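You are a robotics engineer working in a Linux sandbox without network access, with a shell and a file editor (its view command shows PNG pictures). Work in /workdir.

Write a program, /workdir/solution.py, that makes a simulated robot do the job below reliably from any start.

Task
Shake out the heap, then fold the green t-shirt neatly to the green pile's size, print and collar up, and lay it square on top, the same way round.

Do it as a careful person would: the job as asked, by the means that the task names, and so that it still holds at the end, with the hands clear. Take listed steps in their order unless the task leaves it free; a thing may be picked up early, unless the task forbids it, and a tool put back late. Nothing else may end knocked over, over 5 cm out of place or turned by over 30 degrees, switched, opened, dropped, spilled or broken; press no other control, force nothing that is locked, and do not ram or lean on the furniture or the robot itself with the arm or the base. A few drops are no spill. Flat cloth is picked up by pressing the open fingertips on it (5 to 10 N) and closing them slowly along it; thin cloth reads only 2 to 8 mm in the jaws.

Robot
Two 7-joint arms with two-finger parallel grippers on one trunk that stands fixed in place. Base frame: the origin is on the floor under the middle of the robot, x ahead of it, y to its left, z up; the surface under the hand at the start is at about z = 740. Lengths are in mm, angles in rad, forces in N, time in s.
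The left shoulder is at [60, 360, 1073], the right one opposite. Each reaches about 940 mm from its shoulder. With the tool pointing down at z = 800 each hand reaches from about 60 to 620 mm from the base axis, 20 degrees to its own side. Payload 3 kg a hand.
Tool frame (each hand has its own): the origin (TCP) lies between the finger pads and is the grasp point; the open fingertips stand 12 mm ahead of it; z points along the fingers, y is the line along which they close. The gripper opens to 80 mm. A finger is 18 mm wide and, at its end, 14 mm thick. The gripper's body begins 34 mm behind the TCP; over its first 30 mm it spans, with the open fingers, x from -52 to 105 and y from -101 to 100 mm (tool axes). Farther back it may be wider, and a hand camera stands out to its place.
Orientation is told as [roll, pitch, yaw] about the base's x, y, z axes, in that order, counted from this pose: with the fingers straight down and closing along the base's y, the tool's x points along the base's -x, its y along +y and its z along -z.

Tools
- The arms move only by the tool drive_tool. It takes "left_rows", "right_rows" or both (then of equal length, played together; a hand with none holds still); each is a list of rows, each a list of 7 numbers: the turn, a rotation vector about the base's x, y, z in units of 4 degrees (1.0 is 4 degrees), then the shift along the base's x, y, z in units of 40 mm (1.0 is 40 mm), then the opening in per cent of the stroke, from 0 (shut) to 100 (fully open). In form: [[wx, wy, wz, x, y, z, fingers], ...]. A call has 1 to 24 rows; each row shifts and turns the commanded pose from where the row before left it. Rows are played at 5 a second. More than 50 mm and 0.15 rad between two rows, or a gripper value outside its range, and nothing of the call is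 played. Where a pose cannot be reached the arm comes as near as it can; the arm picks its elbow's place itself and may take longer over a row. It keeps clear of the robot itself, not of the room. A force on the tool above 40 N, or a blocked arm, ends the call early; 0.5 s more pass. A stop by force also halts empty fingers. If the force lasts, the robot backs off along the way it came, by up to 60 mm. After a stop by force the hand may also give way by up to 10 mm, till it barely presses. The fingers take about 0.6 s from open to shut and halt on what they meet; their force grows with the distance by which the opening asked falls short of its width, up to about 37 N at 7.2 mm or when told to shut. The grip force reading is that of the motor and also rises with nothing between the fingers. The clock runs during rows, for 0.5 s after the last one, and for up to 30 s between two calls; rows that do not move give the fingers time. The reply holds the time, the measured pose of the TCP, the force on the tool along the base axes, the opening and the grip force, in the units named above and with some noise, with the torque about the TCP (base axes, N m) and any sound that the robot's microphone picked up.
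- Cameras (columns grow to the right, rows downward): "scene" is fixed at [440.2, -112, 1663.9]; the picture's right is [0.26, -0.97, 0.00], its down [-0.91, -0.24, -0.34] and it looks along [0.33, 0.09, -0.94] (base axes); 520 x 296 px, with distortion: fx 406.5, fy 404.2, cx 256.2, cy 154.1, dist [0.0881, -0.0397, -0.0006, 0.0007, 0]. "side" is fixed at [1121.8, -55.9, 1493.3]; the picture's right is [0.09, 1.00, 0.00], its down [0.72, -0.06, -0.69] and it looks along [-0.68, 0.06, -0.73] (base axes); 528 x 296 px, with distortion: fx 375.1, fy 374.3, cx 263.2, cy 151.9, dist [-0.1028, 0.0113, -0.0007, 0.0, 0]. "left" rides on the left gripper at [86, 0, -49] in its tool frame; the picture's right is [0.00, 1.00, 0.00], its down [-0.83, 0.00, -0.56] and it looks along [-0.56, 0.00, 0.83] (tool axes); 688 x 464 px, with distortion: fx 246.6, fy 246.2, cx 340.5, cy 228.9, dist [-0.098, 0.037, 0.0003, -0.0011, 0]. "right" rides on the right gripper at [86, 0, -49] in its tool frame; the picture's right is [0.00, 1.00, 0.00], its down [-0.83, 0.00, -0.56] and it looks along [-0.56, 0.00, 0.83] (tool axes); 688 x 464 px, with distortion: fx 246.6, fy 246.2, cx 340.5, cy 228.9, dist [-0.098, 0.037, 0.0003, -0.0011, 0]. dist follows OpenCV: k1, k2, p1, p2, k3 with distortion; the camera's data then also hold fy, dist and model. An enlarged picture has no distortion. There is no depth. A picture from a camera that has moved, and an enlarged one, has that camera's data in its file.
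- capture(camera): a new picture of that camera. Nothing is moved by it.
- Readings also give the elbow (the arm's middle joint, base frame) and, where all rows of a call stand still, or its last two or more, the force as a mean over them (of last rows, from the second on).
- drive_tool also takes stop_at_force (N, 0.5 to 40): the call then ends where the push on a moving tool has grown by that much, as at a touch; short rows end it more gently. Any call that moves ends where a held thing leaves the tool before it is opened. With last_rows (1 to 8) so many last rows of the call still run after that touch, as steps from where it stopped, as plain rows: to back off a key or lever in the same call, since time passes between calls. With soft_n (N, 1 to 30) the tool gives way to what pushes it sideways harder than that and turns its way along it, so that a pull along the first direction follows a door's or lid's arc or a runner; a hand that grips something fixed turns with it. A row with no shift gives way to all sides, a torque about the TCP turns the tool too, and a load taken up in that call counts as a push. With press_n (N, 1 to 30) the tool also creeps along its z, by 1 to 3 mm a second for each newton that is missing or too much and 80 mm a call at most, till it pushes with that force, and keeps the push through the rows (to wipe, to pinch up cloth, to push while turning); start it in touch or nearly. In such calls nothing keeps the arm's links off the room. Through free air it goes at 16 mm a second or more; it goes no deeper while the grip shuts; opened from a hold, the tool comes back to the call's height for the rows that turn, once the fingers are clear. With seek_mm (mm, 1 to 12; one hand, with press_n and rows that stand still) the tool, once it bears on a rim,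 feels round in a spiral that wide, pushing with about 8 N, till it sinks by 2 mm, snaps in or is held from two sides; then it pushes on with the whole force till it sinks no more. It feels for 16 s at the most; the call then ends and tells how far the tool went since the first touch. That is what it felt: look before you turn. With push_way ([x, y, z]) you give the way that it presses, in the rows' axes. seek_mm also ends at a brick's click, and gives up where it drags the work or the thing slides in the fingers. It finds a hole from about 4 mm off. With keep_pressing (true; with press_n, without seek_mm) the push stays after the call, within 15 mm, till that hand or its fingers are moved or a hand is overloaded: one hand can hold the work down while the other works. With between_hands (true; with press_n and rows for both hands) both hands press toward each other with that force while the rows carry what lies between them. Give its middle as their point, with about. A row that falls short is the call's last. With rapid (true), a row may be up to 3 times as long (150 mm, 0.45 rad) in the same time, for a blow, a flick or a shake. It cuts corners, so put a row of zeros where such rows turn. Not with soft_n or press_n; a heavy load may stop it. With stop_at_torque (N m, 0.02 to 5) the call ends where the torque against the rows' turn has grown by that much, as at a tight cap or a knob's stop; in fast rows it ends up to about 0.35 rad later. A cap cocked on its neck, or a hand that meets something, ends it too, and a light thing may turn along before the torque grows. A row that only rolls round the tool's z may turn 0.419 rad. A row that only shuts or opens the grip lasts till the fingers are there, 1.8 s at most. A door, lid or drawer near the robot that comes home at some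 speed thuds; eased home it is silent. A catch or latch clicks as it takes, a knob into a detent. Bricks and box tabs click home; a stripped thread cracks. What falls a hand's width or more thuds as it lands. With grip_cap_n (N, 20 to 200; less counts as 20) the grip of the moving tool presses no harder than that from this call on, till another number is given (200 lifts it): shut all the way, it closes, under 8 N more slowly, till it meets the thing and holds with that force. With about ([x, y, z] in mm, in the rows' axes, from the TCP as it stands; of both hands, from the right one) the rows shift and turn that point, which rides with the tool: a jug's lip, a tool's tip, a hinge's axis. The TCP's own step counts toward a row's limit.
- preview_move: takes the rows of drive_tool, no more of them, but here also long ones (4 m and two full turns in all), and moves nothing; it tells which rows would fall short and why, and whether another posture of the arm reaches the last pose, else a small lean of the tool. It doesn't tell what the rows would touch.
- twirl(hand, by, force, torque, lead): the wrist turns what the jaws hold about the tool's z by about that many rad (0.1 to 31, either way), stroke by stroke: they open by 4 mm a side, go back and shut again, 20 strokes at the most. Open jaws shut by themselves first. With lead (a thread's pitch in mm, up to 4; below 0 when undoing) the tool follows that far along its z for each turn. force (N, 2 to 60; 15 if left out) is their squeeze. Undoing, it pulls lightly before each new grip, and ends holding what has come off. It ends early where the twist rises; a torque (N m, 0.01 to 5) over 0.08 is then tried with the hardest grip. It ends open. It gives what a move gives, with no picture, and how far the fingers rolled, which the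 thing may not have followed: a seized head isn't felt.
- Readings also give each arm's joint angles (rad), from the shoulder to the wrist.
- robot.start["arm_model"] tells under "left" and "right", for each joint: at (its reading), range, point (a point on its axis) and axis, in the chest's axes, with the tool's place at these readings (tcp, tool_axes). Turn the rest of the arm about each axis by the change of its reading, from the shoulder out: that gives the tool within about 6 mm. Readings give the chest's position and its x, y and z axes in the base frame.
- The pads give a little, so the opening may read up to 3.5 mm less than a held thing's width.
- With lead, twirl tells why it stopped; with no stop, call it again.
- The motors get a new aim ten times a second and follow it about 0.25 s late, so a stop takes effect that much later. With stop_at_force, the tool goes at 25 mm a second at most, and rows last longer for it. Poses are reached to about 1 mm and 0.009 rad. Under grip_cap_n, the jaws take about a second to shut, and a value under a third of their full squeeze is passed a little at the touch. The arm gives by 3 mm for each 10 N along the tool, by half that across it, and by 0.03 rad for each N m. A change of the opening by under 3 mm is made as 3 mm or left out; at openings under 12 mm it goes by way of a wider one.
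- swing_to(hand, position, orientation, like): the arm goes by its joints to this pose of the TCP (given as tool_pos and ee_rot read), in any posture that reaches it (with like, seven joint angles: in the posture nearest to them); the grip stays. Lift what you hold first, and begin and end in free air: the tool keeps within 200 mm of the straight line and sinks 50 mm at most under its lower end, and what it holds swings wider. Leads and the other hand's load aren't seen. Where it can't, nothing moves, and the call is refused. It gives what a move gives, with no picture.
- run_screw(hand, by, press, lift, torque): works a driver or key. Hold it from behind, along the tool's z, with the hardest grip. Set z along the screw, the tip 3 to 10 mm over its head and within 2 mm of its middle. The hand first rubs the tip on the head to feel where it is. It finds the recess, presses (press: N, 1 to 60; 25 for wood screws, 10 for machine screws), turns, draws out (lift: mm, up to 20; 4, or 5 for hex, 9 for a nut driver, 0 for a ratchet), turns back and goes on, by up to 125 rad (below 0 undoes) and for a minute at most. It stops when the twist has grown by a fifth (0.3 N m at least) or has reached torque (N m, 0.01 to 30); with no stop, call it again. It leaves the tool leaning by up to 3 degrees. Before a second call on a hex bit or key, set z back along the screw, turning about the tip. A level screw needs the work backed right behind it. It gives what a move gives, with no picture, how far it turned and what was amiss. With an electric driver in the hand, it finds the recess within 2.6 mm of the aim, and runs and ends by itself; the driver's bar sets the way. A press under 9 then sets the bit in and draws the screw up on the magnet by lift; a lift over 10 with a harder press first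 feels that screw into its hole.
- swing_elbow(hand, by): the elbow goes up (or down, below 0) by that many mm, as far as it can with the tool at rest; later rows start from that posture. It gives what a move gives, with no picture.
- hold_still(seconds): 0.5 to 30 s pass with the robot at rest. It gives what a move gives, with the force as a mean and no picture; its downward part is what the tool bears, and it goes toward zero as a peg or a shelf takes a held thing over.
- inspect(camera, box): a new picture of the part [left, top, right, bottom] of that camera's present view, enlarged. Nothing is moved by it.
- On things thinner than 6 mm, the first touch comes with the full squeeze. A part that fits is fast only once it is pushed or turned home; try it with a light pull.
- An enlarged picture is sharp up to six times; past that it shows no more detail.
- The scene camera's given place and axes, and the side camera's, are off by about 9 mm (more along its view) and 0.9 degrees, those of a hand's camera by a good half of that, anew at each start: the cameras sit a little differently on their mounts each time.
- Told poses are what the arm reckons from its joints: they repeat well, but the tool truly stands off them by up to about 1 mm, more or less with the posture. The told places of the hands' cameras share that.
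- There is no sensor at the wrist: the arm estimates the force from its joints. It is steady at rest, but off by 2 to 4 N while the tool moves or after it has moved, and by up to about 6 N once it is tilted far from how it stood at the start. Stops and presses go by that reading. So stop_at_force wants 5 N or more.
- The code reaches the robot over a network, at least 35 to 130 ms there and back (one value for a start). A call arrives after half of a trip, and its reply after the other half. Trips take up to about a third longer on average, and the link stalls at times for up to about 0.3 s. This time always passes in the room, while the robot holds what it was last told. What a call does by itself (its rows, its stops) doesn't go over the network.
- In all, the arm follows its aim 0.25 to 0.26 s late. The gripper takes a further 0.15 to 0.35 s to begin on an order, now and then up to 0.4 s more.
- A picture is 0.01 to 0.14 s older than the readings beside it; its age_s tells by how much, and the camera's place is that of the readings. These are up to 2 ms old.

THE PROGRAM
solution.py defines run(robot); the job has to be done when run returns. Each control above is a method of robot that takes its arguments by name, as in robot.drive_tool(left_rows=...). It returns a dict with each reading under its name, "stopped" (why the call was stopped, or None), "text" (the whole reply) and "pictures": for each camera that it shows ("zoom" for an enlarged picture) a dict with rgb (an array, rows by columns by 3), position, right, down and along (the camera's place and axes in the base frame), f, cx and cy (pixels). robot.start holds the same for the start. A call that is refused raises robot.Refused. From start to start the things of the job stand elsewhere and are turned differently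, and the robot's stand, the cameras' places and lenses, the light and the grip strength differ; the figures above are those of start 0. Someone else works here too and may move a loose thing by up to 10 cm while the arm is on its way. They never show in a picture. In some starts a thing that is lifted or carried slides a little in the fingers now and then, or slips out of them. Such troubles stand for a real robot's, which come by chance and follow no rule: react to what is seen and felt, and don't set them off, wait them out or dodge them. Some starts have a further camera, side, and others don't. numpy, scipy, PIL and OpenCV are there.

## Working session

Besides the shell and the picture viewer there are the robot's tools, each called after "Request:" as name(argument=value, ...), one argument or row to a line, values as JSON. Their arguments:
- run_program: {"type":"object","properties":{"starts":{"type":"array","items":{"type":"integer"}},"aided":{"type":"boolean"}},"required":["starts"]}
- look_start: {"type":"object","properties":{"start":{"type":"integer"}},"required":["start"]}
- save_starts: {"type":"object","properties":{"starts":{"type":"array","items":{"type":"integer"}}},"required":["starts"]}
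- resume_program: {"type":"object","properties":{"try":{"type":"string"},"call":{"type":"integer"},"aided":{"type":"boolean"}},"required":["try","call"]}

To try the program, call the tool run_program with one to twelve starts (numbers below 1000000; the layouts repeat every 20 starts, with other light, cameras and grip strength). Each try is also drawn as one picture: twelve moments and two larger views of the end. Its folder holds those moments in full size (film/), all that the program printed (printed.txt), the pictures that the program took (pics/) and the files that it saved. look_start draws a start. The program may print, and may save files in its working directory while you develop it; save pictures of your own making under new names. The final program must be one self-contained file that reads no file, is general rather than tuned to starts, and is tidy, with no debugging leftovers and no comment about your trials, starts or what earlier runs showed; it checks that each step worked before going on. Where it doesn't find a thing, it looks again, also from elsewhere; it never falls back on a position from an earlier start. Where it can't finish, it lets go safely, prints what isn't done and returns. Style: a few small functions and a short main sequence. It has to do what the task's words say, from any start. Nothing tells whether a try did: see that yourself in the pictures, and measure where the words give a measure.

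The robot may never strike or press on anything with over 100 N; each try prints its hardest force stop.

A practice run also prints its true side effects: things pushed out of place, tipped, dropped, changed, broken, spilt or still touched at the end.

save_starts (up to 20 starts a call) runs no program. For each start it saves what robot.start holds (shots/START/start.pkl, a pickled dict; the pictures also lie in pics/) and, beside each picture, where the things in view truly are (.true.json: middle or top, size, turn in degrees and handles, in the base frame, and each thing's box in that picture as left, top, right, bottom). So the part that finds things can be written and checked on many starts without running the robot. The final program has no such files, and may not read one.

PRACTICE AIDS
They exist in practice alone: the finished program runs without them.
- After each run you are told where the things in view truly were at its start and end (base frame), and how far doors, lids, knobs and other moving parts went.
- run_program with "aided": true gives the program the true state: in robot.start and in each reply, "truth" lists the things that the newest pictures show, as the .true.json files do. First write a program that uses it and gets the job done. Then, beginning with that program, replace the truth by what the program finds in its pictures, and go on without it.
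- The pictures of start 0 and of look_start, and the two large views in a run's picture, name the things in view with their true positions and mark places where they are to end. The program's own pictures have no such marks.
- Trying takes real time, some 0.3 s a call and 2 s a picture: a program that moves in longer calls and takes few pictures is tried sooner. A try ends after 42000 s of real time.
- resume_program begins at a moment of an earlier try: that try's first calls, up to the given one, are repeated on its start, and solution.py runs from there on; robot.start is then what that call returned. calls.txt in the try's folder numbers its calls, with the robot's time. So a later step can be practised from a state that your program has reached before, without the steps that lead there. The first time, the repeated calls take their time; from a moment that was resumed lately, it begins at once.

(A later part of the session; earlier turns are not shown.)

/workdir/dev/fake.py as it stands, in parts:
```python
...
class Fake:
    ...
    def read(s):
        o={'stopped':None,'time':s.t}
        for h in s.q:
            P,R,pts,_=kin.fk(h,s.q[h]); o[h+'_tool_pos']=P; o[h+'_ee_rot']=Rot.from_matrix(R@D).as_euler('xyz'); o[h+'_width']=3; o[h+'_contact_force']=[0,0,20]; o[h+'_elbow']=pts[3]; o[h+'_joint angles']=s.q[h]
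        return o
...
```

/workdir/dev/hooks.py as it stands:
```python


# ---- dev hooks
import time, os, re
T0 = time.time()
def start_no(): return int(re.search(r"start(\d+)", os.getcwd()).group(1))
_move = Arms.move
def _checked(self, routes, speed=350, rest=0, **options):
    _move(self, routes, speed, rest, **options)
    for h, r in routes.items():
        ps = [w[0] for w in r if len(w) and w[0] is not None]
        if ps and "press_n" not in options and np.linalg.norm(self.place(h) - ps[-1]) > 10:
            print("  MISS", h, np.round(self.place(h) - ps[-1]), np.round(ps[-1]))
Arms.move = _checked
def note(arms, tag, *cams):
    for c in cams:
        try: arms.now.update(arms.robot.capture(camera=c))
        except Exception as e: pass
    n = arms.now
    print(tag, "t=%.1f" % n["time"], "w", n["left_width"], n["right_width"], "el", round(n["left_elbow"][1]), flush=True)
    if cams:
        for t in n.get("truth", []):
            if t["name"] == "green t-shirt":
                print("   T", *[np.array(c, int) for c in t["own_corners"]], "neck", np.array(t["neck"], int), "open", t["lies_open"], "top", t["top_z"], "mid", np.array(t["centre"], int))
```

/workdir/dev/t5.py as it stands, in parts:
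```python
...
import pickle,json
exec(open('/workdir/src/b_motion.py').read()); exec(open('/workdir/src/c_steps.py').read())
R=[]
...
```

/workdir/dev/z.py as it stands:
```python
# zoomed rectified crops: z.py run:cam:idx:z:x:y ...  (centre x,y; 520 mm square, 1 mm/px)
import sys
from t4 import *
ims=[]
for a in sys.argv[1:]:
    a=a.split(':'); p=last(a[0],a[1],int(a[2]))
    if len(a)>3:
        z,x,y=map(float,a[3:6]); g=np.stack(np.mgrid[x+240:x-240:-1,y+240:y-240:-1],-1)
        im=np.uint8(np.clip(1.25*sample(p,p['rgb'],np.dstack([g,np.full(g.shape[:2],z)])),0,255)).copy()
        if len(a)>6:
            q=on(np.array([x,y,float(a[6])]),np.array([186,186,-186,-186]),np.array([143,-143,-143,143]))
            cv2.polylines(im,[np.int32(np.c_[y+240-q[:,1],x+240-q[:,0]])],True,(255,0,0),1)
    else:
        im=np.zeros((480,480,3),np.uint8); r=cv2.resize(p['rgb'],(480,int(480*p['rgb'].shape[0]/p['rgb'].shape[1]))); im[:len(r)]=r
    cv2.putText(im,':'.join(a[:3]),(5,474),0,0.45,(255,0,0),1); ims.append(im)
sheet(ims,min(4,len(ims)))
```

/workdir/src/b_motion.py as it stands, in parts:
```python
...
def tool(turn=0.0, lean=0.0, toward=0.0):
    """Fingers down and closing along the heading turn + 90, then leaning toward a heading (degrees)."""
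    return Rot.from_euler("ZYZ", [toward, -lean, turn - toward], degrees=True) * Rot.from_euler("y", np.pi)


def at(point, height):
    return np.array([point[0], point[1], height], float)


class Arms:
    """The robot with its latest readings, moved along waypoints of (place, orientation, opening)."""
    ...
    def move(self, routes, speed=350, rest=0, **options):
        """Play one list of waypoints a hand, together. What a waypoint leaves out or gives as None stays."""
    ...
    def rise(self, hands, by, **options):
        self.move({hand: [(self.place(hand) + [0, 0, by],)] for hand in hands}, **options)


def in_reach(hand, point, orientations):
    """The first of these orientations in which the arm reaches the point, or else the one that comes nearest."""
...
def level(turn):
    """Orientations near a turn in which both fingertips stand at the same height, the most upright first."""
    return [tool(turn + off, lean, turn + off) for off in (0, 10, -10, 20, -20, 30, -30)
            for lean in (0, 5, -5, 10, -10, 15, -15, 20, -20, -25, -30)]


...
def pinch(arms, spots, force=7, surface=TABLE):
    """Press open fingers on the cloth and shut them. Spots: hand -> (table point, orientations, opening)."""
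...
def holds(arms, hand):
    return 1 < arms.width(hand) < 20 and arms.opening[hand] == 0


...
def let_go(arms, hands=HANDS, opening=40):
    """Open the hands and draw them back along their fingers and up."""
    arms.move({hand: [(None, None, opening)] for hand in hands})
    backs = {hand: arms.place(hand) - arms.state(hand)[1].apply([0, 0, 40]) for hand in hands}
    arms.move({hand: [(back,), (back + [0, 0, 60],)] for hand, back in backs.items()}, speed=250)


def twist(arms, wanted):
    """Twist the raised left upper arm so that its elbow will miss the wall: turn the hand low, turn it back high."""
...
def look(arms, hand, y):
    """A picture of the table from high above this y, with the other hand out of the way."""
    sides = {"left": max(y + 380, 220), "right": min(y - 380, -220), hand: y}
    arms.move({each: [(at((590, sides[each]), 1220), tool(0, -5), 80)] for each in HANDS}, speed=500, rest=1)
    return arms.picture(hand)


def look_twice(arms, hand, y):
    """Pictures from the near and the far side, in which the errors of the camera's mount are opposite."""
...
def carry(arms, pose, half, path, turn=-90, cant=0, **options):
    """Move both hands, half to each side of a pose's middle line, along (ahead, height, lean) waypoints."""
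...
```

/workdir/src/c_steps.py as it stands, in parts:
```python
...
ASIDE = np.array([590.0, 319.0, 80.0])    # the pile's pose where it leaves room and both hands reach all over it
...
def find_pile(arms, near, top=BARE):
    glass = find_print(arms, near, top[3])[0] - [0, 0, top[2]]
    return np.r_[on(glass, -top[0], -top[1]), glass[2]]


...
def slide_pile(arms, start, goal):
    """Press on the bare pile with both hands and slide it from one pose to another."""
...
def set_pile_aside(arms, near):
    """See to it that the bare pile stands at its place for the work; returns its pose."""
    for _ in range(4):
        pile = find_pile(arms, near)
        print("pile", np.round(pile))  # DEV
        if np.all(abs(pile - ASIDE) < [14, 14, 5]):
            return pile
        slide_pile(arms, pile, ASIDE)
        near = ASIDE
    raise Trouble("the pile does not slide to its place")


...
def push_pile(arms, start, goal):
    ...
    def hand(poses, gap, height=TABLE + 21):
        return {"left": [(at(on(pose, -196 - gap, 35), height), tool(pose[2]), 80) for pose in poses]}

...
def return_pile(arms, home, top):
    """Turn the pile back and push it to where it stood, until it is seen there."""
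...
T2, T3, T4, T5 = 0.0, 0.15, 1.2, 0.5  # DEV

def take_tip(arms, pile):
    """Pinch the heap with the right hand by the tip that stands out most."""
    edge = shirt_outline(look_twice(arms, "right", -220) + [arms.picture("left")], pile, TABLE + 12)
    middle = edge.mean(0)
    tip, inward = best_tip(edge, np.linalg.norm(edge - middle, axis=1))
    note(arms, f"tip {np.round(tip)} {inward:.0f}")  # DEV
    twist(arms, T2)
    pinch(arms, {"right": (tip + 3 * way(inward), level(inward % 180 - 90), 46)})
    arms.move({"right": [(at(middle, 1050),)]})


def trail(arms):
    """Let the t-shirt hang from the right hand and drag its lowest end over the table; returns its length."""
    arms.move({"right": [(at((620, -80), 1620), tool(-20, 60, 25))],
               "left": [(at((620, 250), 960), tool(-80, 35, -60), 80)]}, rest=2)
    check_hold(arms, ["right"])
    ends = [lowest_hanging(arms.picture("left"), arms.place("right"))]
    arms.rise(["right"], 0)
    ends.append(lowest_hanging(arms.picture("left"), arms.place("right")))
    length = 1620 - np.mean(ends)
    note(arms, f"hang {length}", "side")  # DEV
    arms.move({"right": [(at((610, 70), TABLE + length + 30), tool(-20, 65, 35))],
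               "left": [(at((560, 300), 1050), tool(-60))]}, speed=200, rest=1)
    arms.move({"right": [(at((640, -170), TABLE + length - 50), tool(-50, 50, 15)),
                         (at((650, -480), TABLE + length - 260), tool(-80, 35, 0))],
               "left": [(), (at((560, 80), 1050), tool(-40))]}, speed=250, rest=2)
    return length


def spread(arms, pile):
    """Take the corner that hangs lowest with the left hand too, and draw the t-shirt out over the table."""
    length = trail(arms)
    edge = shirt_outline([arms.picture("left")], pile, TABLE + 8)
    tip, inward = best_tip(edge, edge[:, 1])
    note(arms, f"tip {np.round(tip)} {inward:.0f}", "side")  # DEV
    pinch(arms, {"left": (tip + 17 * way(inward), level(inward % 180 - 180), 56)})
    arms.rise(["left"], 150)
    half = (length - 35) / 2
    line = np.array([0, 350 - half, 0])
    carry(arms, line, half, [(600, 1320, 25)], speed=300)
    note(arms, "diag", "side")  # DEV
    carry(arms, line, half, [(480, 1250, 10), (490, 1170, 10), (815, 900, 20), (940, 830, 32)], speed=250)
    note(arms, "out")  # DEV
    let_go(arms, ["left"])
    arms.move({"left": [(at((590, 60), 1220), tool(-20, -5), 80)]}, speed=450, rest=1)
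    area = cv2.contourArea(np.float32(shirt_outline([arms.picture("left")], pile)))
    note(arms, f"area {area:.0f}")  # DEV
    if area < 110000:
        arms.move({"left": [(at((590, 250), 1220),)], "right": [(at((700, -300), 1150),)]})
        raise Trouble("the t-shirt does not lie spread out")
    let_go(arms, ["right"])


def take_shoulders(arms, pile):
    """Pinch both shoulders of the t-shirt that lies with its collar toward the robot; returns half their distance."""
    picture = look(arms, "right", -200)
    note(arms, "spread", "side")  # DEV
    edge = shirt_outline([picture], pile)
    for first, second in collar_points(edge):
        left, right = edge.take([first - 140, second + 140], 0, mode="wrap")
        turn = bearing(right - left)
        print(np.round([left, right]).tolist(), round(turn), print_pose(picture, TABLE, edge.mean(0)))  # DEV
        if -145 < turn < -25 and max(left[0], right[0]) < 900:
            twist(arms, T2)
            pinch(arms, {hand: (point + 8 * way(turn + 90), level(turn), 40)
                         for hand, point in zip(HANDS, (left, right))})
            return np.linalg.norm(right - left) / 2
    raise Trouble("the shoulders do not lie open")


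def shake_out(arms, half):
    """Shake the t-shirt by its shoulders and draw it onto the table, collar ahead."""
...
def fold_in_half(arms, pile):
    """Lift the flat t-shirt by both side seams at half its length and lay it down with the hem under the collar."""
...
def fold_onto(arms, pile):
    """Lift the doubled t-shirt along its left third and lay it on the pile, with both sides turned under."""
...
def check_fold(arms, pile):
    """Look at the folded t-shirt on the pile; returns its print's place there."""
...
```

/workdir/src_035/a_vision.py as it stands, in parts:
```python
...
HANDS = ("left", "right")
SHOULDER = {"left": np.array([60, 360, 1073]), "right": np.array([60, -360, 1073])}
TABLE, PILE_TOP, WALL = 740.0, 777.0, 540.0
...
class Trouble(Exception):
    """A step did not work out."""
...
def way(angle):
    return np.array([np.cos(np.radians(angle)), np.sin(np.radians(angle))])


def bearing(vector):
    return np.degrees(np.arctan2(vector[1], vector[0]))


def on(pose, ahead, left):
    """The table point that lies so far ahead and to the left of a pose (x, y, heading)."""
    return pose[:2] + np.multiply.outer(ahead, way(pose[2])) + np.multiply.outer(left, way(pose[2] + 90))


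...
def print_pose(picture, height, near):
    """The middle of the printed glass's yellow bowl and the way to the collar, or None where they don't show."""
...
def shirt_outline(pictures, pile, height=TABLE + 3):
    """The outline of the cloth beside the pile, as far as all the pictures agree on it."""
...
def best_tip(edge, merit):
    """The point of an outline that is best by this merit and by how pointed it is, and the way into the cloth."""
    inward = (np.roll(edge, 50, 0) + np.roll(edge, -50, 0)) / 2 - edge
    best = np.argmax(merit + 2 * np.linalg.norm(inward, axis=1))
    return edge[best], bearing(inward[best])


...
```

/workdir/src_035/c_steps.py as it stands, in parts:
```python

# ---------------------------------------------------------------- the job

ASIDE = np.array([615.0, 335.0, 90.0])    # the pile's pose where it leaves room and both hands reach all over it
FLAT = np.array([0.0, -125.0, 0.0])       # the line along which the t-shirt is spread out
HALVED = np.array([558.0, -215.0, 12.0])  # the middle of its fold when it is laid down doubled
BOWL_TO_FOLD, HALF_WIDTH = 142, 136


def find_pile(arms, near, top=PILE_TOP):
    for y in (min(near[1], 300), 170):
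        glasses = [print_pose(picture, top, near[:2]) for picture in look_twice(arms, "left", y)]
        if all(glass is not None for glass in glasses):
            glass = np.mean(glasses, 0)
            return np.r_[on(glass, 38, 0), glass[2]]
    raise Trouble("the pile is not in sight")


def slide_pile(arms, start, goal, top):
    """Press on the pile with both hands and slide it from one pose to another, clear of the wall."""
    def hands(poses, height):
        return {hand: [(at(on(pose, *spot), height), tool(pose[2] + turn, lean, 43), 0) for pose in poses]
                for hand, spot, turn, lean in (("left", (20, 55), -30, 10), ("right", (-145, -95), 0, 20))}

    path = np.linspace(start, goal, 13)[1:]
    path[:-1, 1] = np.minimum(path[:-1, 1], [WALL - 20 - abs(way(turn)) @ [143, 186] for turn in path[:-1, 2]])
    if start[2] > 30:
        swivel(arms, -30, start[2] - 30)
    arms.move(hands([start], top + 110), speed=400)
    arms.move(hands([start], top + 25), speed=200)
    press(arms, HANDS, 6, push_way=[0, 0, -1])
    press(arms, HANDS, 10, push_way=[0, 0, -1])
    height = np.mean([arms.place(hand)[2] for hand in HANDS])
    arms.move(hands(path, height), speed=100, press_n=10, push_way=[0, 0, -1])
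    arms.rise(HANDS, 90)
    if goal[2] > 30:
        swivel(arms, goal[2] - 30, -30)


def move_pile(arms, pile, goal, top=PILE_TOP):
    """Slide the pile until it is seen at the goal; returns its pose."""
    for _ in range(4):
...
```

```bash
cd /workdir; python3 - <<'E'
s=open('src/c_steps.py').read()
s=s.replace("on(pose, -196 - gap, 35)","on(pose, -204 - gap, 35)")
s=s.replace("        slide_pile(arms, pile, ASIDE)\n","        slide_pile(arms, pile, ASIDE - [7, 2, -1])\n")
a=s.index('def take_tip'); b=s.index('def trail')
s=s[:a]+'''def take_tip(arms, pile, leftmost):
    """Pinch the heap with the right hand by the tip that stands out most, or most to the left."""
    edge = shirt_outline(look_twice(arms, "right", -220) + [arms.picture("left")], pile, TABLE + 12)
    middle = edge.mean(0)
    tip, inward = best_tip(edge, edge[:, 1] if leftmost else np.linalg.norm(edge - middle, axis=1))
    note(arms, f"tip {np.round(tip)} {inward:.0f}", "side")  # DEV
    twist(arms, T2)
    pinch(arms, {"right": (tip + (12 if leftmost else 3) * way(inward), level(inward % 180 - 90), 46)})
    arms.move({"right": [(at(middle, 1050),)]})


'''+s[b:]
s=s.replace('''    note(arms, f"hang {length}", "side")  # DEV
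''','''    note(arms, f"hang {length}", "side")  # DEV
    if length < 690:
        raise Trouble("the t-shirt does not hang by a corner")
''')
a=s.index('def spread'); b=s.index('def take_shoulders')
s=s[:a]+'''def draw_out(arms, pile, length):
    """Take the trailing corner with the left hand, draw the t-shirt out over the table, and see if it lies open."""
    edge = shirt_outline([arms.picture("left")], pile, TABLE + 8)
    tip, inward = best_tip(edge, edge[:, 1])
    note(arms, f"tip {np.round(tip)} {inward:.0f}", "side")  # DEV
    pinch(arms, {"left": (tip + 17 * way(inward), level(inward % 180 - 180), 56)})
    arms.rise(["left"], 150)
    half = (length - 35) / 2
    line = np.array([0, 350 - half, 0])
    carry(arms, line, half, [(600, 1320, 25)], speed=300)
    note(arms, "diag", "side")  # DEV
    carry(arms, line, half, [(480, 1250, 10), (490, 1170, 10), (815, 900, 20), (940, 830, 32)], speed=250)
    note(arms, "out")  # DEV
    let_go(arms, ["left"])
    arms.move({"left": [(at((590, 60), 1220), tool(-20, -5), 80)]}, speed=450, rest=1)
    area = cv2.contourArea(np.float32(shirt_outline([arms.picture("left")], pile)))
    note(arms, f"area {area:.0f}")  # DEV
    return area > 120000


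def spread(arms, pile):
    """Spread the t-shirt that the right hand holds by a corner, doubled along its diagonal."""
    for _ in range(3):
        if draw_out(arms, pile, trail(arms)):
            return let_go(arms, ["right"])
        arms.move({"left": [(at((590, 250), 1220),)], "right": [(at((700, -330), 1150),)]})
        twist(arms, T2)
    raise Trouble("the t-shirt does not open out")


'''+s[b:]
s+='''

# ---------------------------------------------------------------- the job

def take_anywhere(arms, pile):
    """Pinch the lying t-shirt on its own right half, or else the top of the pile."""
    picture = look(arms, "right", -150)
    try:
        edge = shirt_outline([picture], pile)
    except Trouble:
        return pinch(arms, {"right": (on(pile, -120, 30), level(pile[2] - 90), 50)}, surface=PILE_TOP + 10)
    side = -1 if print_pose(picture, TABLE + 3, edge.mean(0)) is None else 1
    spots = edge + 0.35 * (edge.mean(0) - edge)
    stretches = {hand: np.linalg.norm(spots - SHOULDER[hand][:2], axis=1).clip(760) for hand in HANDS}
    hand = min(HANDS[::-1], key=lambda each: stretches[each].min())
    spot = spots[np.argmax(side * spots[:, 1] - 9 * stretches[hand] - 9 * (560 - spots[:, 0]).clip(0))]
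    pinch(arms, {hand: (spot, level(bearing(spot - SHOULDER[hand][:2])), 50)})


def put_down(arms):
    """Lay the t-shirt, if a hand holds it, on the free part of the table with a corner trailing to the left."""
    keeper = next((hand for hand in HANDS if holds(arms, hand)), None)
    others = [hand for hand in HANDS if hand != keeper]
    let_go(arms, others)
    arms.move({hand: [(at((540, 250 if hand == "left" else -480), 1220), tool(0, -5), 80)] for hand in others})
    if keeper:
        points = at((620, -50), 1400), at((620, 50), 1500), at((640, -80), 1330), at((660, -250), 815)
        arms.move({keeper: [(point, in_reach(keeper, point, [
            tool(-50, lean, bearing(point - SHOULDER[keeper])) for lean in range(10, 70, 5)])) for point in points]},
            speed=250)
        let_go(arms, [keeper])


def fold(arms, pile, again):
    """One go at the t-shirt, from the heap to the pile; returns where its print then lies."""
    if again:
        if not any(holds(arms, hand) for hand in HANDS):
            take_anywhere(arms, pile)
        put_down(arms)
    take_tip(arms, pile, leftmost=again)
    spread(arms, pile)
    shake_out(arms, take_shoulders(arms, pile))
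    fold_in_half(arms, pile)
    pile = set_pile_aside(arms, pile)
    fold_onto(arms, pile)
    return check_fold(arms, pile)
'''
open('src/c_steps.py','w').write(s)
E
cat > dev/q8.py <<'E'

def run(robot):
    arms = Arms(robot)
    try:
        home = find_pile(arms, np.array([780, 300]))
        pile = set_pile_aside(arms, home)
        for go in range(2):
            try:
                top = fold(arms, pile, go > 0); break
            except Trouble as e:
                print("RETRY", e); note(arms, "retry", "side")
        else: return
        return_pile(arms, home, top)
        note(arms, "end", "side", "scene")
    except Trouble as e:
        print("TROUBLE", e, arms.now["left_contact_force"], arms.now["right_contact_force"]); note(arms, "end", "left", "right", "side")
E
sed -i 's/^    if cams:$/    if cams and any(t["name"] == "green t-shirt" for t in n.get("truth", [])):/' dev/hooks.py
bash dev/mk.sh src/a_vision.py src/b_motion.py src/c_steps.py dev/hooks.py dev/q8.py; python3 -c "import solution"; python3 -m pyflakes solution.py 2>/dev/null | head
```

```text
(no output)
```

Request:
run_program(
  starts=[1,2,13,16],
  aided=true,
)

```text
start 1: the program ran to its end; ended at 306 s after 191 calls; force stops 1, the hardest at 40 N; side effects: none; picture: runs/039_start1/film.png
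truly, at the start (base frame, mm): green t-shirt middle [698.0, -233.0, 784.0], its own corners (two of the hem, then the upper outer ends) [[792.0, -225.0, 743.0], [688.0, -251.0, 742.0], [779.0, -108.0, 752.0], [767.0, -292.0, 741.0]], the middle of its top edge [589.0, -201.0, 744.0], 12% lying open; folded green t-shirt middle [781.0, 319.0, 769.0], turned -96.0 degrees; folded green t-shirt middle [785.0, 306.0, 749.0], turned -98.0 degrees
truly, at the end (base frame, mm): green t-shirt middle [732.0, 340.0, 792.0], its own corners (two of the hem, then the upper outer ends) [[575.0, 198.0, 754.0], [662.0, 423.0, 781.0], [821.0, 386.0, 780.0], [850.0, 316.0, 799.0]], the middle of its top edge [948.0, 386.0, 781.0], 32% lying open; folded green t-shirt middle [790.0, 352.0, 749.0], turned -75.0 degrees; folded green t-shirt middle [791.0, 342.0, 769.0], turned -81.0 degrees
.6 w 2.3 3.9 el 244
   T [481  81 547] [ 485 -376  569] [ 803 -330  741] [803  35 741] neck [ 846 -155  796] open 0.6 top 819.0 mid [ 680 -153  730]
flat [ 761. -152.    5.] [ 257. -217.  201.]
flat [ 769. -167.    4.] [ 256. -218.  187.]
twist 0.58 t=168.4 w 80.0 79.8 el 343
seams t=179.6 w 3.5 3.9 el 264
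doubled t=184.5 w 3.0 3.7 el 260
   T [856 104 821] [ 964 -361  812] [ 975 -392  897] [882 107 881] neck [ 936 -160  780] open 0.1 top 1136.0 mid [ 937 -144  966]
pile [590. 320.  80.]
halved [ 697. -196.   13.] [ 220.  133.  192. -150.]
halved [ 704. -212.   12.] [ 222.  133.  192. -152.]
halved t=204.5 w 80.0 79.8 el 341
   T [787  90 745] [ 889 -385  742] [ 814 -409  610] [742  73 744] neck [ 901 -169  742] open 0.49 top 765.0 mid [ 710 -191  738]
twist -0.15 t=207.9 w 80.0 79.8 el 341
ends t=218.2 w 4.8 2.3 el 189
over t=223.9 w 4.1 2.3 el 383
   T [523 121 940] [461 226 799] [595 355 804] [ 483  383 1085] neck [ 516  490 1143] open 0.13 top 1292.0 mid [ 511  275 1056]
reverse t=226.5 w 4.1 2.3 el 340
   T [672 103 751] [480 225 781] [569 362 780] [693 358 865] neck [734 451 918] open 0.24 top 1067.0 mid [668 254 871]
down t=229.7 w 4.1 2.3 el 354
   T [658  85 753] [479 225 781] [568 362 780] [643 364 800] neck [614 480 781] open 0.32 top 842.0 mid [578 265 795]
top [-30.  19.  -6. 807.] reach [ 175. -261.  150. -143.]
folded t=239.8 w 80.0 80.0 el 355
   T [658  85 753] [478 225 781] [568 362 780] [644 364 799] neck [614 480 781] open 0.32 top 842.0 mid [580 265 794]
pile [589. 320.  81.] off [-195.    0.   86.]
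twist 0.53 t=250.0 w 80.0 80.0 el 357
above t=254.3 w 0.0 0.0 el 348
squeezed t=258.8 w 0.0 0.0 el 246
turned t=263.3 w 0.0 0.0 el 353
   T [579 107 754] [567 342 780] [730 359 780] [779 302 799] neck [849 399 780] open 0.32 top 840.0 mid [662 287 793]
pile [713. 315.  31.] off [-72.  -5.  36.]
twist 0.04 t=277.8 w 79.8 79.8 el 353
pushed t=284.4 w 79.8 79.8 el 360
   T [588 199 755] [662 423 781] [821 386 780] [850 316 799] neck [948 386 781] open 0.31 top 839.0 mid [734 340 792]
pile [793. 351.  15.] off [ 8. 31. 20.]
twist -0.09 t=298.2 w 79.8 79.8 el 356
twist 0.97 t=301.5 w 79.8 79.8 el 356
TROUBLE stopped in row 10 (left hand): the force on the tool passed its limit at 40 N (the readings are from after the stop); the commanded pose is now the measured one [0.8, -0.1, 0.5] [-0.1, 2.1, -1.2]
end t=305.7 w 0.0 0.0 el 343
   T [575 198 754] [662 423 781] [821 386 780] [850 316 799] neck [948 386 781] open 0.32 top 838.0 mid [732 340 792]

start 2: the program ran to its end; ended at 185 s after 117 calls; force stops 0; side effects: staff pile was pushed out of place; picture: runs/039_start2/film.png
truly, at the start (base frame, mm): green t-shirt middle [698.0, -233.0, 784.0], its own corners (two of the hem, then the upper outer ends) [[792.0, -225.0, 743.0], [688.0, -251.0, 742.0], [779.0, -108.0, 752.0], [767.0, -292.0, 741.0]], the middle of its top edge [589.0, -201.0, 744.0], 12% lying open; folded green t-shirt middle [768.0, 250.0, 769.0], turned -72.0 degrees; folded green t-shirt middle [772.0, 243.0, 749.0], turned -75.0 degrees
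truly, at the end (base frame, mm): green t-shirt middle [827.0, -17.0, 749.0], its own corners (two of the hem, then the upper outer ends) [[544.0, -239.0, 742.0], [586.0, 221.0, 781.0], [942.0, 314.0, 741.0], [964.0, -372.0, 756.0]], the middle of its top edge [831.0, -25.0, 746.0], 67% lying open
pile [770. 251.  18.]
slid t=25.6 w 0.0 0.0 el 304
pile [598. 324.  78.]
tip [762. -96.] -127 t=41.6 w 80.1 80.1 el 337
   T [ 792 -225  743] [ 688 -251  742] [ 779 -108  752] [ 767 -292  741] neck [ 589 -201  744] open 0.12 top 884.0 mid [ 698 -233  784]
twist 0.74 t=45.6 w 80.1 80.1 el 339
hang 758.0 t=57.3 w 80.1 3.4 el 342
   T [ 637 -136  844] [ 582  -20 1067] [ 633  -89 1632] [579 -24 945] neck [ 700  -63 1280] open 0.06 top 1632.0 mid [ 624  -70 1203]
tip [ 586. -119.] -70 t=63.5 w 80.1 3.1 el 309
   T [ 607 -115  743] [ 687 -260  766] [ 656 -499 1239] [ 640 -142  756] neck [ 690 -448  892] open 0.16 top 1243.0 mid [ 649 -347  875]
diag t=75.5 w 8.6 3.1 el 367
   T [ 608  365 1314] [ 562   91 1001] [ 601 -391 1318] [ 622  329 1299] neck [ 628  -40 1189] open 0.18 top 1338.0 mid [ 601   40 1256]
out t=79.6 w 8.6 3.1 el 352
area 132902 t=84.1 w 79.6 3.1 el 278
spread t=88.7 w 79.6 80.1 el 336
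   T [959 339 742] [678  82 742] [ 950 -407  745] [1001  263  747] neck [900 -62 742] open 0.38 top 790.0 mid [926  11 755]
RETRY the shoulders do not lie open
retry t=88.7 w 79.6 80.1 el 336
   T [959 339 742] [678  82 742] [ 950 -407  745] [1001  263  747] neck [900 -62 742] open 0.38 top 790.0 mid [926  11 755]
tip [810.  17.] -141 t=129.1 w 80.1 80.1 el 337
   T [653 -38 766] [ 620 -241  784] [ 641 -117  756] [811   6 750] neck [548  24 742] open 0.23 top 832.0 mid [ 665 -139  764]
twist 0.90 t=133.2 w 80.1 80.1 el 338
hang 736.0 t=150.7 w 80.1 4.4 el 340
   T [ 644  -64 1088] [ 608 -137  873] [604 -47 926] [ 636  -81 1622] neck [ 624   12 1262] open 0.09 top 1630.0 mid [ 629  -67 1212]
tip [630. -85.] -91 t=156.9 w 80.1 4.2 el 308
   T [ 640 -279  771] [ 626 -140  742] [ 607 -110  741] [ 660 -491 1208] neck [ 681 -347  881] open 0.17 top 1224.0 mid [ 637 -332  870]
diag t=171.1 w 4.7 3.9 el 362
   T [ 618 -227  826] [561 227 835] [ 608  341 1303] [ 606 -362 1310] neck [ 533   -9 1188] open 0.18 top 1330.0 mid [ 601    1 1152]
out t=175.2 w 4.7 3.9 el 355
area 214055 t=180.0 w 79.8 3.9 el 280
spread t=184.8 w 79.8 79.8 el 337
   T [ 544 -239  742] [586 221 781] [942 314 741] [ 964 -372  756] neck [831 -25 746] open 0.67 top 812.0 mid [827 -17 749]
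RETRY the shoulders do not lie open
retry t=184.8 w 79.8 79.8 el 337
   T [ 544 -239  742] [586 221 781] [942 314 741] [ 964 -372  756] neck [831 -25 746] open 0.67 top 812.0 mid [827 -17 749]

start 13: the program ran to its end; ended at 269 s after 163 calls; force stops 0; side effects: none; picture: runs/039_start13/film.png
truly, at the start (base frame, mm): green t-shirt middle [682.0, -187.0, 784.0], its own corners (two of the hem, then the upper outer ends) [[588.0, -195.0, 743.0], [692.0, -169.0, 742.0], [601.0, -313.0, 752.0], [613.0, -128.0, 741.0]], the middle of its top edge [791.0, -219.0, 744.0], 12% lying open; folded green t-shirt middle [820.0, 330.0, 769.0], turned -79.0 degrees; folded green t-shirt middle [825.0, 330.0, 749.0], turned -82.0 degrees
truly, at the end (base frame, mm): green t-shirt middle [799.0, 340.0, 791.0], its own corners (two of the hem, then the upper outer ends) [[924.0, 411.0, 781.0], [940.0, 329.0, 781.0], [821.0, 391.0, 780.0], [878.0, 351.0, 785.0]], the middle of its top edge [976.0, 396.0, 781.0], 29% lying open
mid [810 -68 745]
[[542.0, -103.0], [832.0, -383.0]] -44 None
twist 0.89 t=98.3 w 80.0 79.6 el 339
shaken t=117.4 w 2.3 4.0 el 309
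   T [606  61 848] [ 572 -356  857] [ 485 -361 1327] [ 525  141 1333] neck [ 483 -146 1414] open 0.13 top 1477.0 mid [ 528 -143 1206]
flat t=122.5 w 2.3 4.0 el 245
   T [488  97 550] [ 474 -372  563] [ 859 -421  682] [794 135 748] neck [ 848 -146  774] open 0.62 top 812.0 mid [ 681 -146  726]
flat [ 769. -142.    2.] [ 255. -228.  221.]
flat [ 770. -155.    2.] [ 252. -233.  220.]
twist 0.67 t=138.5 w 80.0 80.0 el 342
seams t=150.3 w 4.6 4.8 el 272
doubled t=155.2 w 4.6 4.6 el 264
   T [852  97 822] [ 962 -365  810] [ 970 -400  903] [886 131 878] neck [ 930 -160  786] open 0.11 top 1137.0 mid [ 937 -142  967]
pile [592. 321.  80.]
halved [ 698. -195.   12.] [ 220.  140.  195. -154.]
halved [ 699. -208.   12.] [ 221.  139.  194. -156.]
halved t=174.8 w 80.0 79.4 el 341
   T [786  88 742] [ 898 -382  742] [ 812 -412  617] [729 109 741] neck [ 894 -166  742] open 0.5 top 766.0 mid [ 709 -188  739]
twist -0.17 t=178.3 w 80.0 79.4 el 340
ends t=189.8 w 4.6 4.2 el 190
over t=195.6 w 4.4 3.6 el 383
   T [ 524  464 1168] [547 450 919] [553 354 799] [ 497  401 1093] neck [ 556  500 1149] open 0.08 top 1298.0 mid [ 519  321 1108]
reverse t=198.2 w 4.4 3.6 el 339
   T [742 423 943] [658 429 788] [547 353 780] [711 363 870] neck [780 462 928] open 0.17 top 1074.0 mid [711 287 908]
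down t=201.3 w 4.4 3.6 el 354
   T [577 454 781] [657 428 781] [546 353 780] [606 385 785] neck [613 490 781] open 0.28 top 841.0 mid [579 309 792]
top [-25.  14.   0. 807.] reach [ 179. -182.  159. -132.]
folded t=217.0 w 80.0 80.0 el 355
   T [578 454 781] [657 428 781] [547 353 780] [608 384 785] neck [614 491 781] open 0.29 top 840.0 mid [580 309 792]
pile [592. 320.  80.] off [-230.   -9.   70.]
twist 0.51 t=227.3 w 80.0 80.0 el 358
above t=231.7 w 0.0 0.0 el 347
squeezed t=236.2 w 0.0 0.0 el 247
turned t=240.8 w 0.0 0.0 el 347
   T [847 412 780] [878 335 781] [750 373 779] [814 344 785] neck [901 408 780] open 0.29 top 831.0 mid [738 318 791]
pile [754. 317.  31.] off [-67. -12.  20.]
twist 0.12 t=253.3 w 79.6 80.0 el 353
pushed t=259.3 w 79.6 80.0 el 322
   T [924 411 781] [940 329 781] [821 391 780] [878 351 785] neck [976 396 781] open 0.29 top 831.0 mid [799 340 791]
pile [815. 334.  19.] off [-6.  5.  8.]
end t=268.7 w 79.6 80.0 el 352
   T [924 411 781] [940 329 781] [821 391 780] [878 351 785] neck [976 396 781] open 0.29 top 831.0 mid [799 340 791]

start 16: the program ran to its end; ended at 261 s after 161 calls; force stops 0; side effects: none; picture: runs/039_start16/film.png
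truly, at the start (base frame, mm): green t-shirt middle [682.0, -187.0, 784.0], its own corners (two of the hem, then the upper outer ends) [[588.0, -195.0, 743.0], [692.0, -169.0, 742.0], [601.0, -313.0, 752.0], [613.0, -128.0, 741.0]], the middle of its top edge [791.0, -219.0, 744.0], 12% lying open
truly, at the end (base frame, mm): green t-shirt middle [813.0, 310.0, 791.0], its own corners (two of the hem, then the upper outer ends) [[940.0, 330.0, 781.0], [947.0, 256.0, 781.0], [853.0, 354.0, 780.0], [871.0, 298.0, 796.0]], the middle of its top edge [997.0, 318.0, 781.0], 29% lying open
73.0, -339.0]] -50 None
twist 0.99 t=99.2 w 79.6 79.6 el 338
twist 0.21 t=102.4 w 79.6 79.6 el 339
shaken t=118.2 w 3.4 2.4 el 308
   T [564 113 853] [ 535 -342  845] [ 563 -364 1331] [ 564   85 1323] neck [ 481 -127 1425] open 0.12 top 1479.0 mid [ 527 -128 1203]
flat t=124.1 w 3.4 2.4 el 241
   T [450 117 568] [ 471 -329  549] [ 791 -349  741] [803  45 741] neck [ 847 -127  780] open 0.6 top 823.0 mid [ 678 -123  728]
flat [ 765. -140.   -1.] [ 246. -215.  213.]
flat [ 762. -133.   -1.] [ 245. -214.  213.]
twist 0.58 t=138.6 w 79.5 80.0 el 343
seams t=148.9 w 3.0 2.2 el 277
doubled t=153.9 w 2.7 2.1 el 256
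   T [822  79 829] [ 955 -361  809] [ 972 -397  908] [869 122 890] neck [ 931 -158  785] open 0.12 top 1136.0 mid [ 936 -143  964]
pile [595. 328.  79.]
halved [ 700. -207.   12.] [ 210.  140.  186. -149.]
halved [ 697. -200.   12.] [ 214.  138.  188. -150.]
halved t=173.9 w 80.0 80.0 el 341
   T [779  85 742] [ 890 -370  741] [ 811 -413  623] [716 100 741] neck [ 891 -162  742] open 0.49 top 781.0 mid [ 710 -186  740]
twist -0.14 t=177.5 w 80.0 80.0 el 341
ends t=185.7 w 5.0 5.0 el 190
over t=191.4 w 4.8 4.6 el 383
   T [ 539  455 1162] [546 458 932] [560 359 803] [ 483  391 1094] neck [ 559  503 1154] open 0.08 top 1298.0 mid [ 521  324 1111]
reverse t=194.1 w 4.6 4.5 el 339
   T [757 412 939] [675 428 783] [548 359 780] [702 348 869] neck [784 457 933] open 0.16 top 1072.0 mid [712 285 909]
down t=197.1 w 4.6 4.5 el 356
   T [590 438 781] [664 428 781] [547 359 780] [604 364 795] neck [615 490 781] open 0.28 top 839.0 mid [580 310 792]
top [-31.  12.   0. 807.] reach [ 159. -176.  144. -122.]
folded t=206.9 w 79.6 80.0 el 354
   T [590 438 781] [664 428 781] [547 359 780] [605 364 796] neck [615 490 781] open 0.29 top 836.0 mid [580 310 792]
pile [595. 328.  79.] off [-230.   38.   93.]
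twist 0.45 t=217.2 w 79.6 80.0 el 358
above t=221.7 w 0.0 0.0 el 354
squeezed t=226.4 w 0.0 0.0 el 248
turned t=230.9 w 0.0 0.0 el 330
   T [832 365 780] [873 302 781] [744 346 779] [786 305 795] neck [889 381 780] open 0.29 top 822.0 mid [729 288 790]
pile [749. 291.  31.] off [-77.   2.  44.]
twist 0.25 t=243.3 w 80.0 79.6 el 349
pushed t=250.6 w 80.0 79.6 el 355
   T [940 330 781] [947 256 781] [853 354 780] [871 298 796] neck [997 318 781] open 0.29 top 823.0 mid [813 310 791]
pile [828. 301.   2.] off [ 2. 12. 15.]
end t=260.3 w 80.0 79.6 el 350
   T [940 330 781] [947 256 781] [853 354 780] [871 298 796] neck [997 318 781] open 0.29 top 823.0 mid [813 310 791]
```

```bash
cd /workdir; for s in 1 13 16; do echo == $s; cut -c1-150 runs/039_start$s/printed.txt | head -24; done; cd dev; python3 z.py 039_start13:left:-2:795:815:334:19 039_start13:left:-1:795:815:334:19 039_start16:left:-2:795:828:301:2 039_start16:left:-1:795:828:301:2 039_start13:left:-8:795:592:320:80 039_start13:left:-7:795:592:320:80 039_start16:left:-8:795:595:328:79 039_start16:left:-7:795:595:328:79
```

```text
== 1
pile [785. 319.  -5.]
slid t=27.7 w 0.0 0.0 el 291
pile [590. 320.  80.]
tip [762. -99.] -127 t=42.3 w 80.0 80.0 el 336
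   T [ 792 -225  743] [ 688 -251  742] [ 779 -108  752] [ 767 -292  741] neck [ 589 -201  744] open 0.12 top 884.0 mid [ 698 -233  784]
twist 1.20 t=46.8 w 80.0 80.0 el 338
hang 760.0 t=58.3 w 80.0 3.0 el 341
   T [ 645 -121  844] [ 567  -23 1069] [ 634  -85 1629] [562 -27 942] neck [ 698  -54 1275] open 0.07 top 1637.0 mid [ 621  -67 1202]
tip [ 639. -114.] -101 t=64.4 w 80.0 3.0 el 308
   T [ 638 -114  742] [ 638 -252  775] [ 656 -497 1239] [ 590 -143  760] neck [ 728 -424  900] open 0.16 top 1245.0 mid [ 650 -342  878]
diag t=77.6 w 4.6 3.0 el 360
   T [ 592  380 1320] [ 577  153 1201] [ 603 -392 1316] [ 588  267 1156] neck [ 645  -59 1159] open 0.17 top 1333.0 mid [ 601   15 1201]
out t=81.8 w 4.6 3.0 el 356
area 94120 t=86.4 w 79.6 3.0 el 283
twist 0.70 t=91.6 w 79.6 3.0 el 344
hang 800.0 t=95.3 w 79.6 3.0 el 341
   T [625 -49 820] [ 614    7 1068] [ 634  -86 1628] [554 -19 932] neck [ 683  -34 1270] open 0.06 top 1636.0 mid [ 621  -60 1197]
tip [ 623. -123.] -81 t=101.3 w 79.6 3.0 el 309
   T [ 630 -107  756] [ 704 -338  757] [ 656 -497 1278] [ 571 -225  743] neck [ 703 -432  931] open 0.14 top 1285.0 mid [ 633 -377  897]
diag t=112.3 w 3.7 3.0 el 368
   T [ 602  385 1322] [ 620   55 1010] [ 603 -432 1315] [580 124 910] neck [ 614 -226 1024] open 0.13 top 1337.0 mid [ 598  -36 1177]
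out t=116.3 w 3.7 3.0 el 351
area 203502 t=121.0 w 79.6 3.0 el 276
spread t=125.3 w 79.6 80.0 el 337
== 13
pile [821. 330.  11.]
slid t=27.8 w 0.0 0.0 el 297
pile [591. 321.  80.]
tip [ 610. -317.] 43 t=44.6 w 79.6 79.8 el 336
   T [ 588 -195  743] [ 692 -169  742] [ 601 -313  752] [ 613 -128  741] neck [ 791 -219  744] open 0.12 top 884.0 mid [ 682 -187  784]
twist 0.85 t=48.5 w 79.6 79.8 el 338
twist 0.24 t=51.7 w 79.6 79.8 el 338
hang 785.0 t=63.1 w 79.6 2.9 el 342
   T [627   7 860] [ 700  -90 1078] [ 620  -76 1612] [721 -52 958] neck [ 610 -134 1286] open 0.07 top 1630.0 mid [ 645  -65 1216]
tip [ 642. -100.] -74 t=69.2 w 79.6 2.7 el 310
   T [ 649 -108  742] [ 709 -402  755] [ 652 -473 1260] [ 744 -303  741] neck [ 624 -507  911] open 0.17 top 1268.0 mid [ 687 -391  889]
diag t=81.0 w 3.2 2.7 el 362
   T [ 601  349 1320] [588  38 992] [ 601 -392 1316] [603  69 851] neck [ 587 -267  990] open 0.13 top 1330.0 mid [ 604  -59 1141]
out t=85.1 w 3.2 2.7 el 355
area 221758 t=89.6 w 80.0 2.7 el 279
spread t=94.3 w 80.0 79.6 el 337
   T [968 348 742] [659  22 748] [ 939 -408  773] [510  56 750] neck [ 660 -276  742] open 0.65 top 783.0 mid [810 -68 745]
[[542.0, -103.0], [832.0, -383.0]] -44 None
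twist 0.89 t=98.3 w 80.0 79.6 el 339
shaken t=117.4 w 2.3 4.0 el 309
   T [606  61 848] [ 572 -356  857] [ 485 -361 1327] [ 525  141 1333] neck [ 483 -146 1414] open 0.13 top 1477.0 mid [ 528 -143 1206]
flat t=122.5 w 2.3 4.0 el 245
   T [488  97 550] [ 474 -372  563] [ 859 -421  682] [794 135 748] neck [ 848 -146  774] open 0.62 top 812.0 mid [ 681 -146  726]
flat [ 769. -142.    2.] [ 255. -228.  221.]
== 16
pile [826. 289. -14.]
slid t=28.6 w 0.0 0.0 el 291
pile [594. 328.  79.]
tip [ 608. -289.] 38 t=43.5 w 80.0 80.0 el 336
   T [ 588 -195  743] [ 692 -169  742] [ 601 -313  752] [ 613 -128  741] neck [ 791 -219  744] open 0.12 top 884.0 mid [ 682 -187  784]
twist 1.18 t=48.0 w 80.0 80.0 el 338
hang 725.0 t=63.6 w 80.0 5.2 el 341
   T [566 -97 894] [ 687  -21 1116] [ 642  -86 1622] [695   1 938] neck [ 639 -159 1250] open 0.07 top 1629.0 mid [ 640  -64 1223]
tip [574. -44.] -71 t=69.7 w 80.0 4.8 el 308
   T [568 -55 754] [ 720 -314  754] [ 662 -497 1186] [ 728 -146  741] neck [ 634 -451  810] open 0.22 top 1198.0 mid [ 663 -339  857]
diag t=81.2 w 2.7 1.6 el 368
   T [ 599  352 1325] [586  44 971] [ 598 -341 1279] [635 147 830] neck [ 588 -201  932] open 0.15 top 1337.0 mid [ 608  -21 1111]
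out t=85.4 w 2.7 1.6 el 351
area 193076 t=90.1 w 79.6 1.6 el 277
spread t=95.1 w 79.6 79.6 el 337
   T [951 373 743] [639  28 746] [ 936 -360  743] [569 124 741] neck [ 601 -216  742] open 0.64 top 800.0 mid [783 -29 747]
[[524.0, -38.0], [773.0, -339.0]] -50 None
twist 0.99 t=99.2 w 79.6 79.6 el 338
twist 0.21 t=102.4 w 79.6 79.6 el 339
shaken t=118.2 w 3.4 2.4 el 308
   T [564 113 853] [ 535 -342  845] [ 563 -364 1331] [ 564   85 1323] neck [ 481 -127 1425] open 0.12 top 1479.0 mid [ 527 -128 1203]
flat t=124.1 w 3.4 2.4 el 241
   T [450 117 568] [ 471 -329  549] [ 791 -349  741] [803  45 741] neck [ 847 -127  780] open 0.6 top 823.0 mid [ 678 -123  728]
flat [ 765. -140.   -1.] [ 246. -215.  213.]
```

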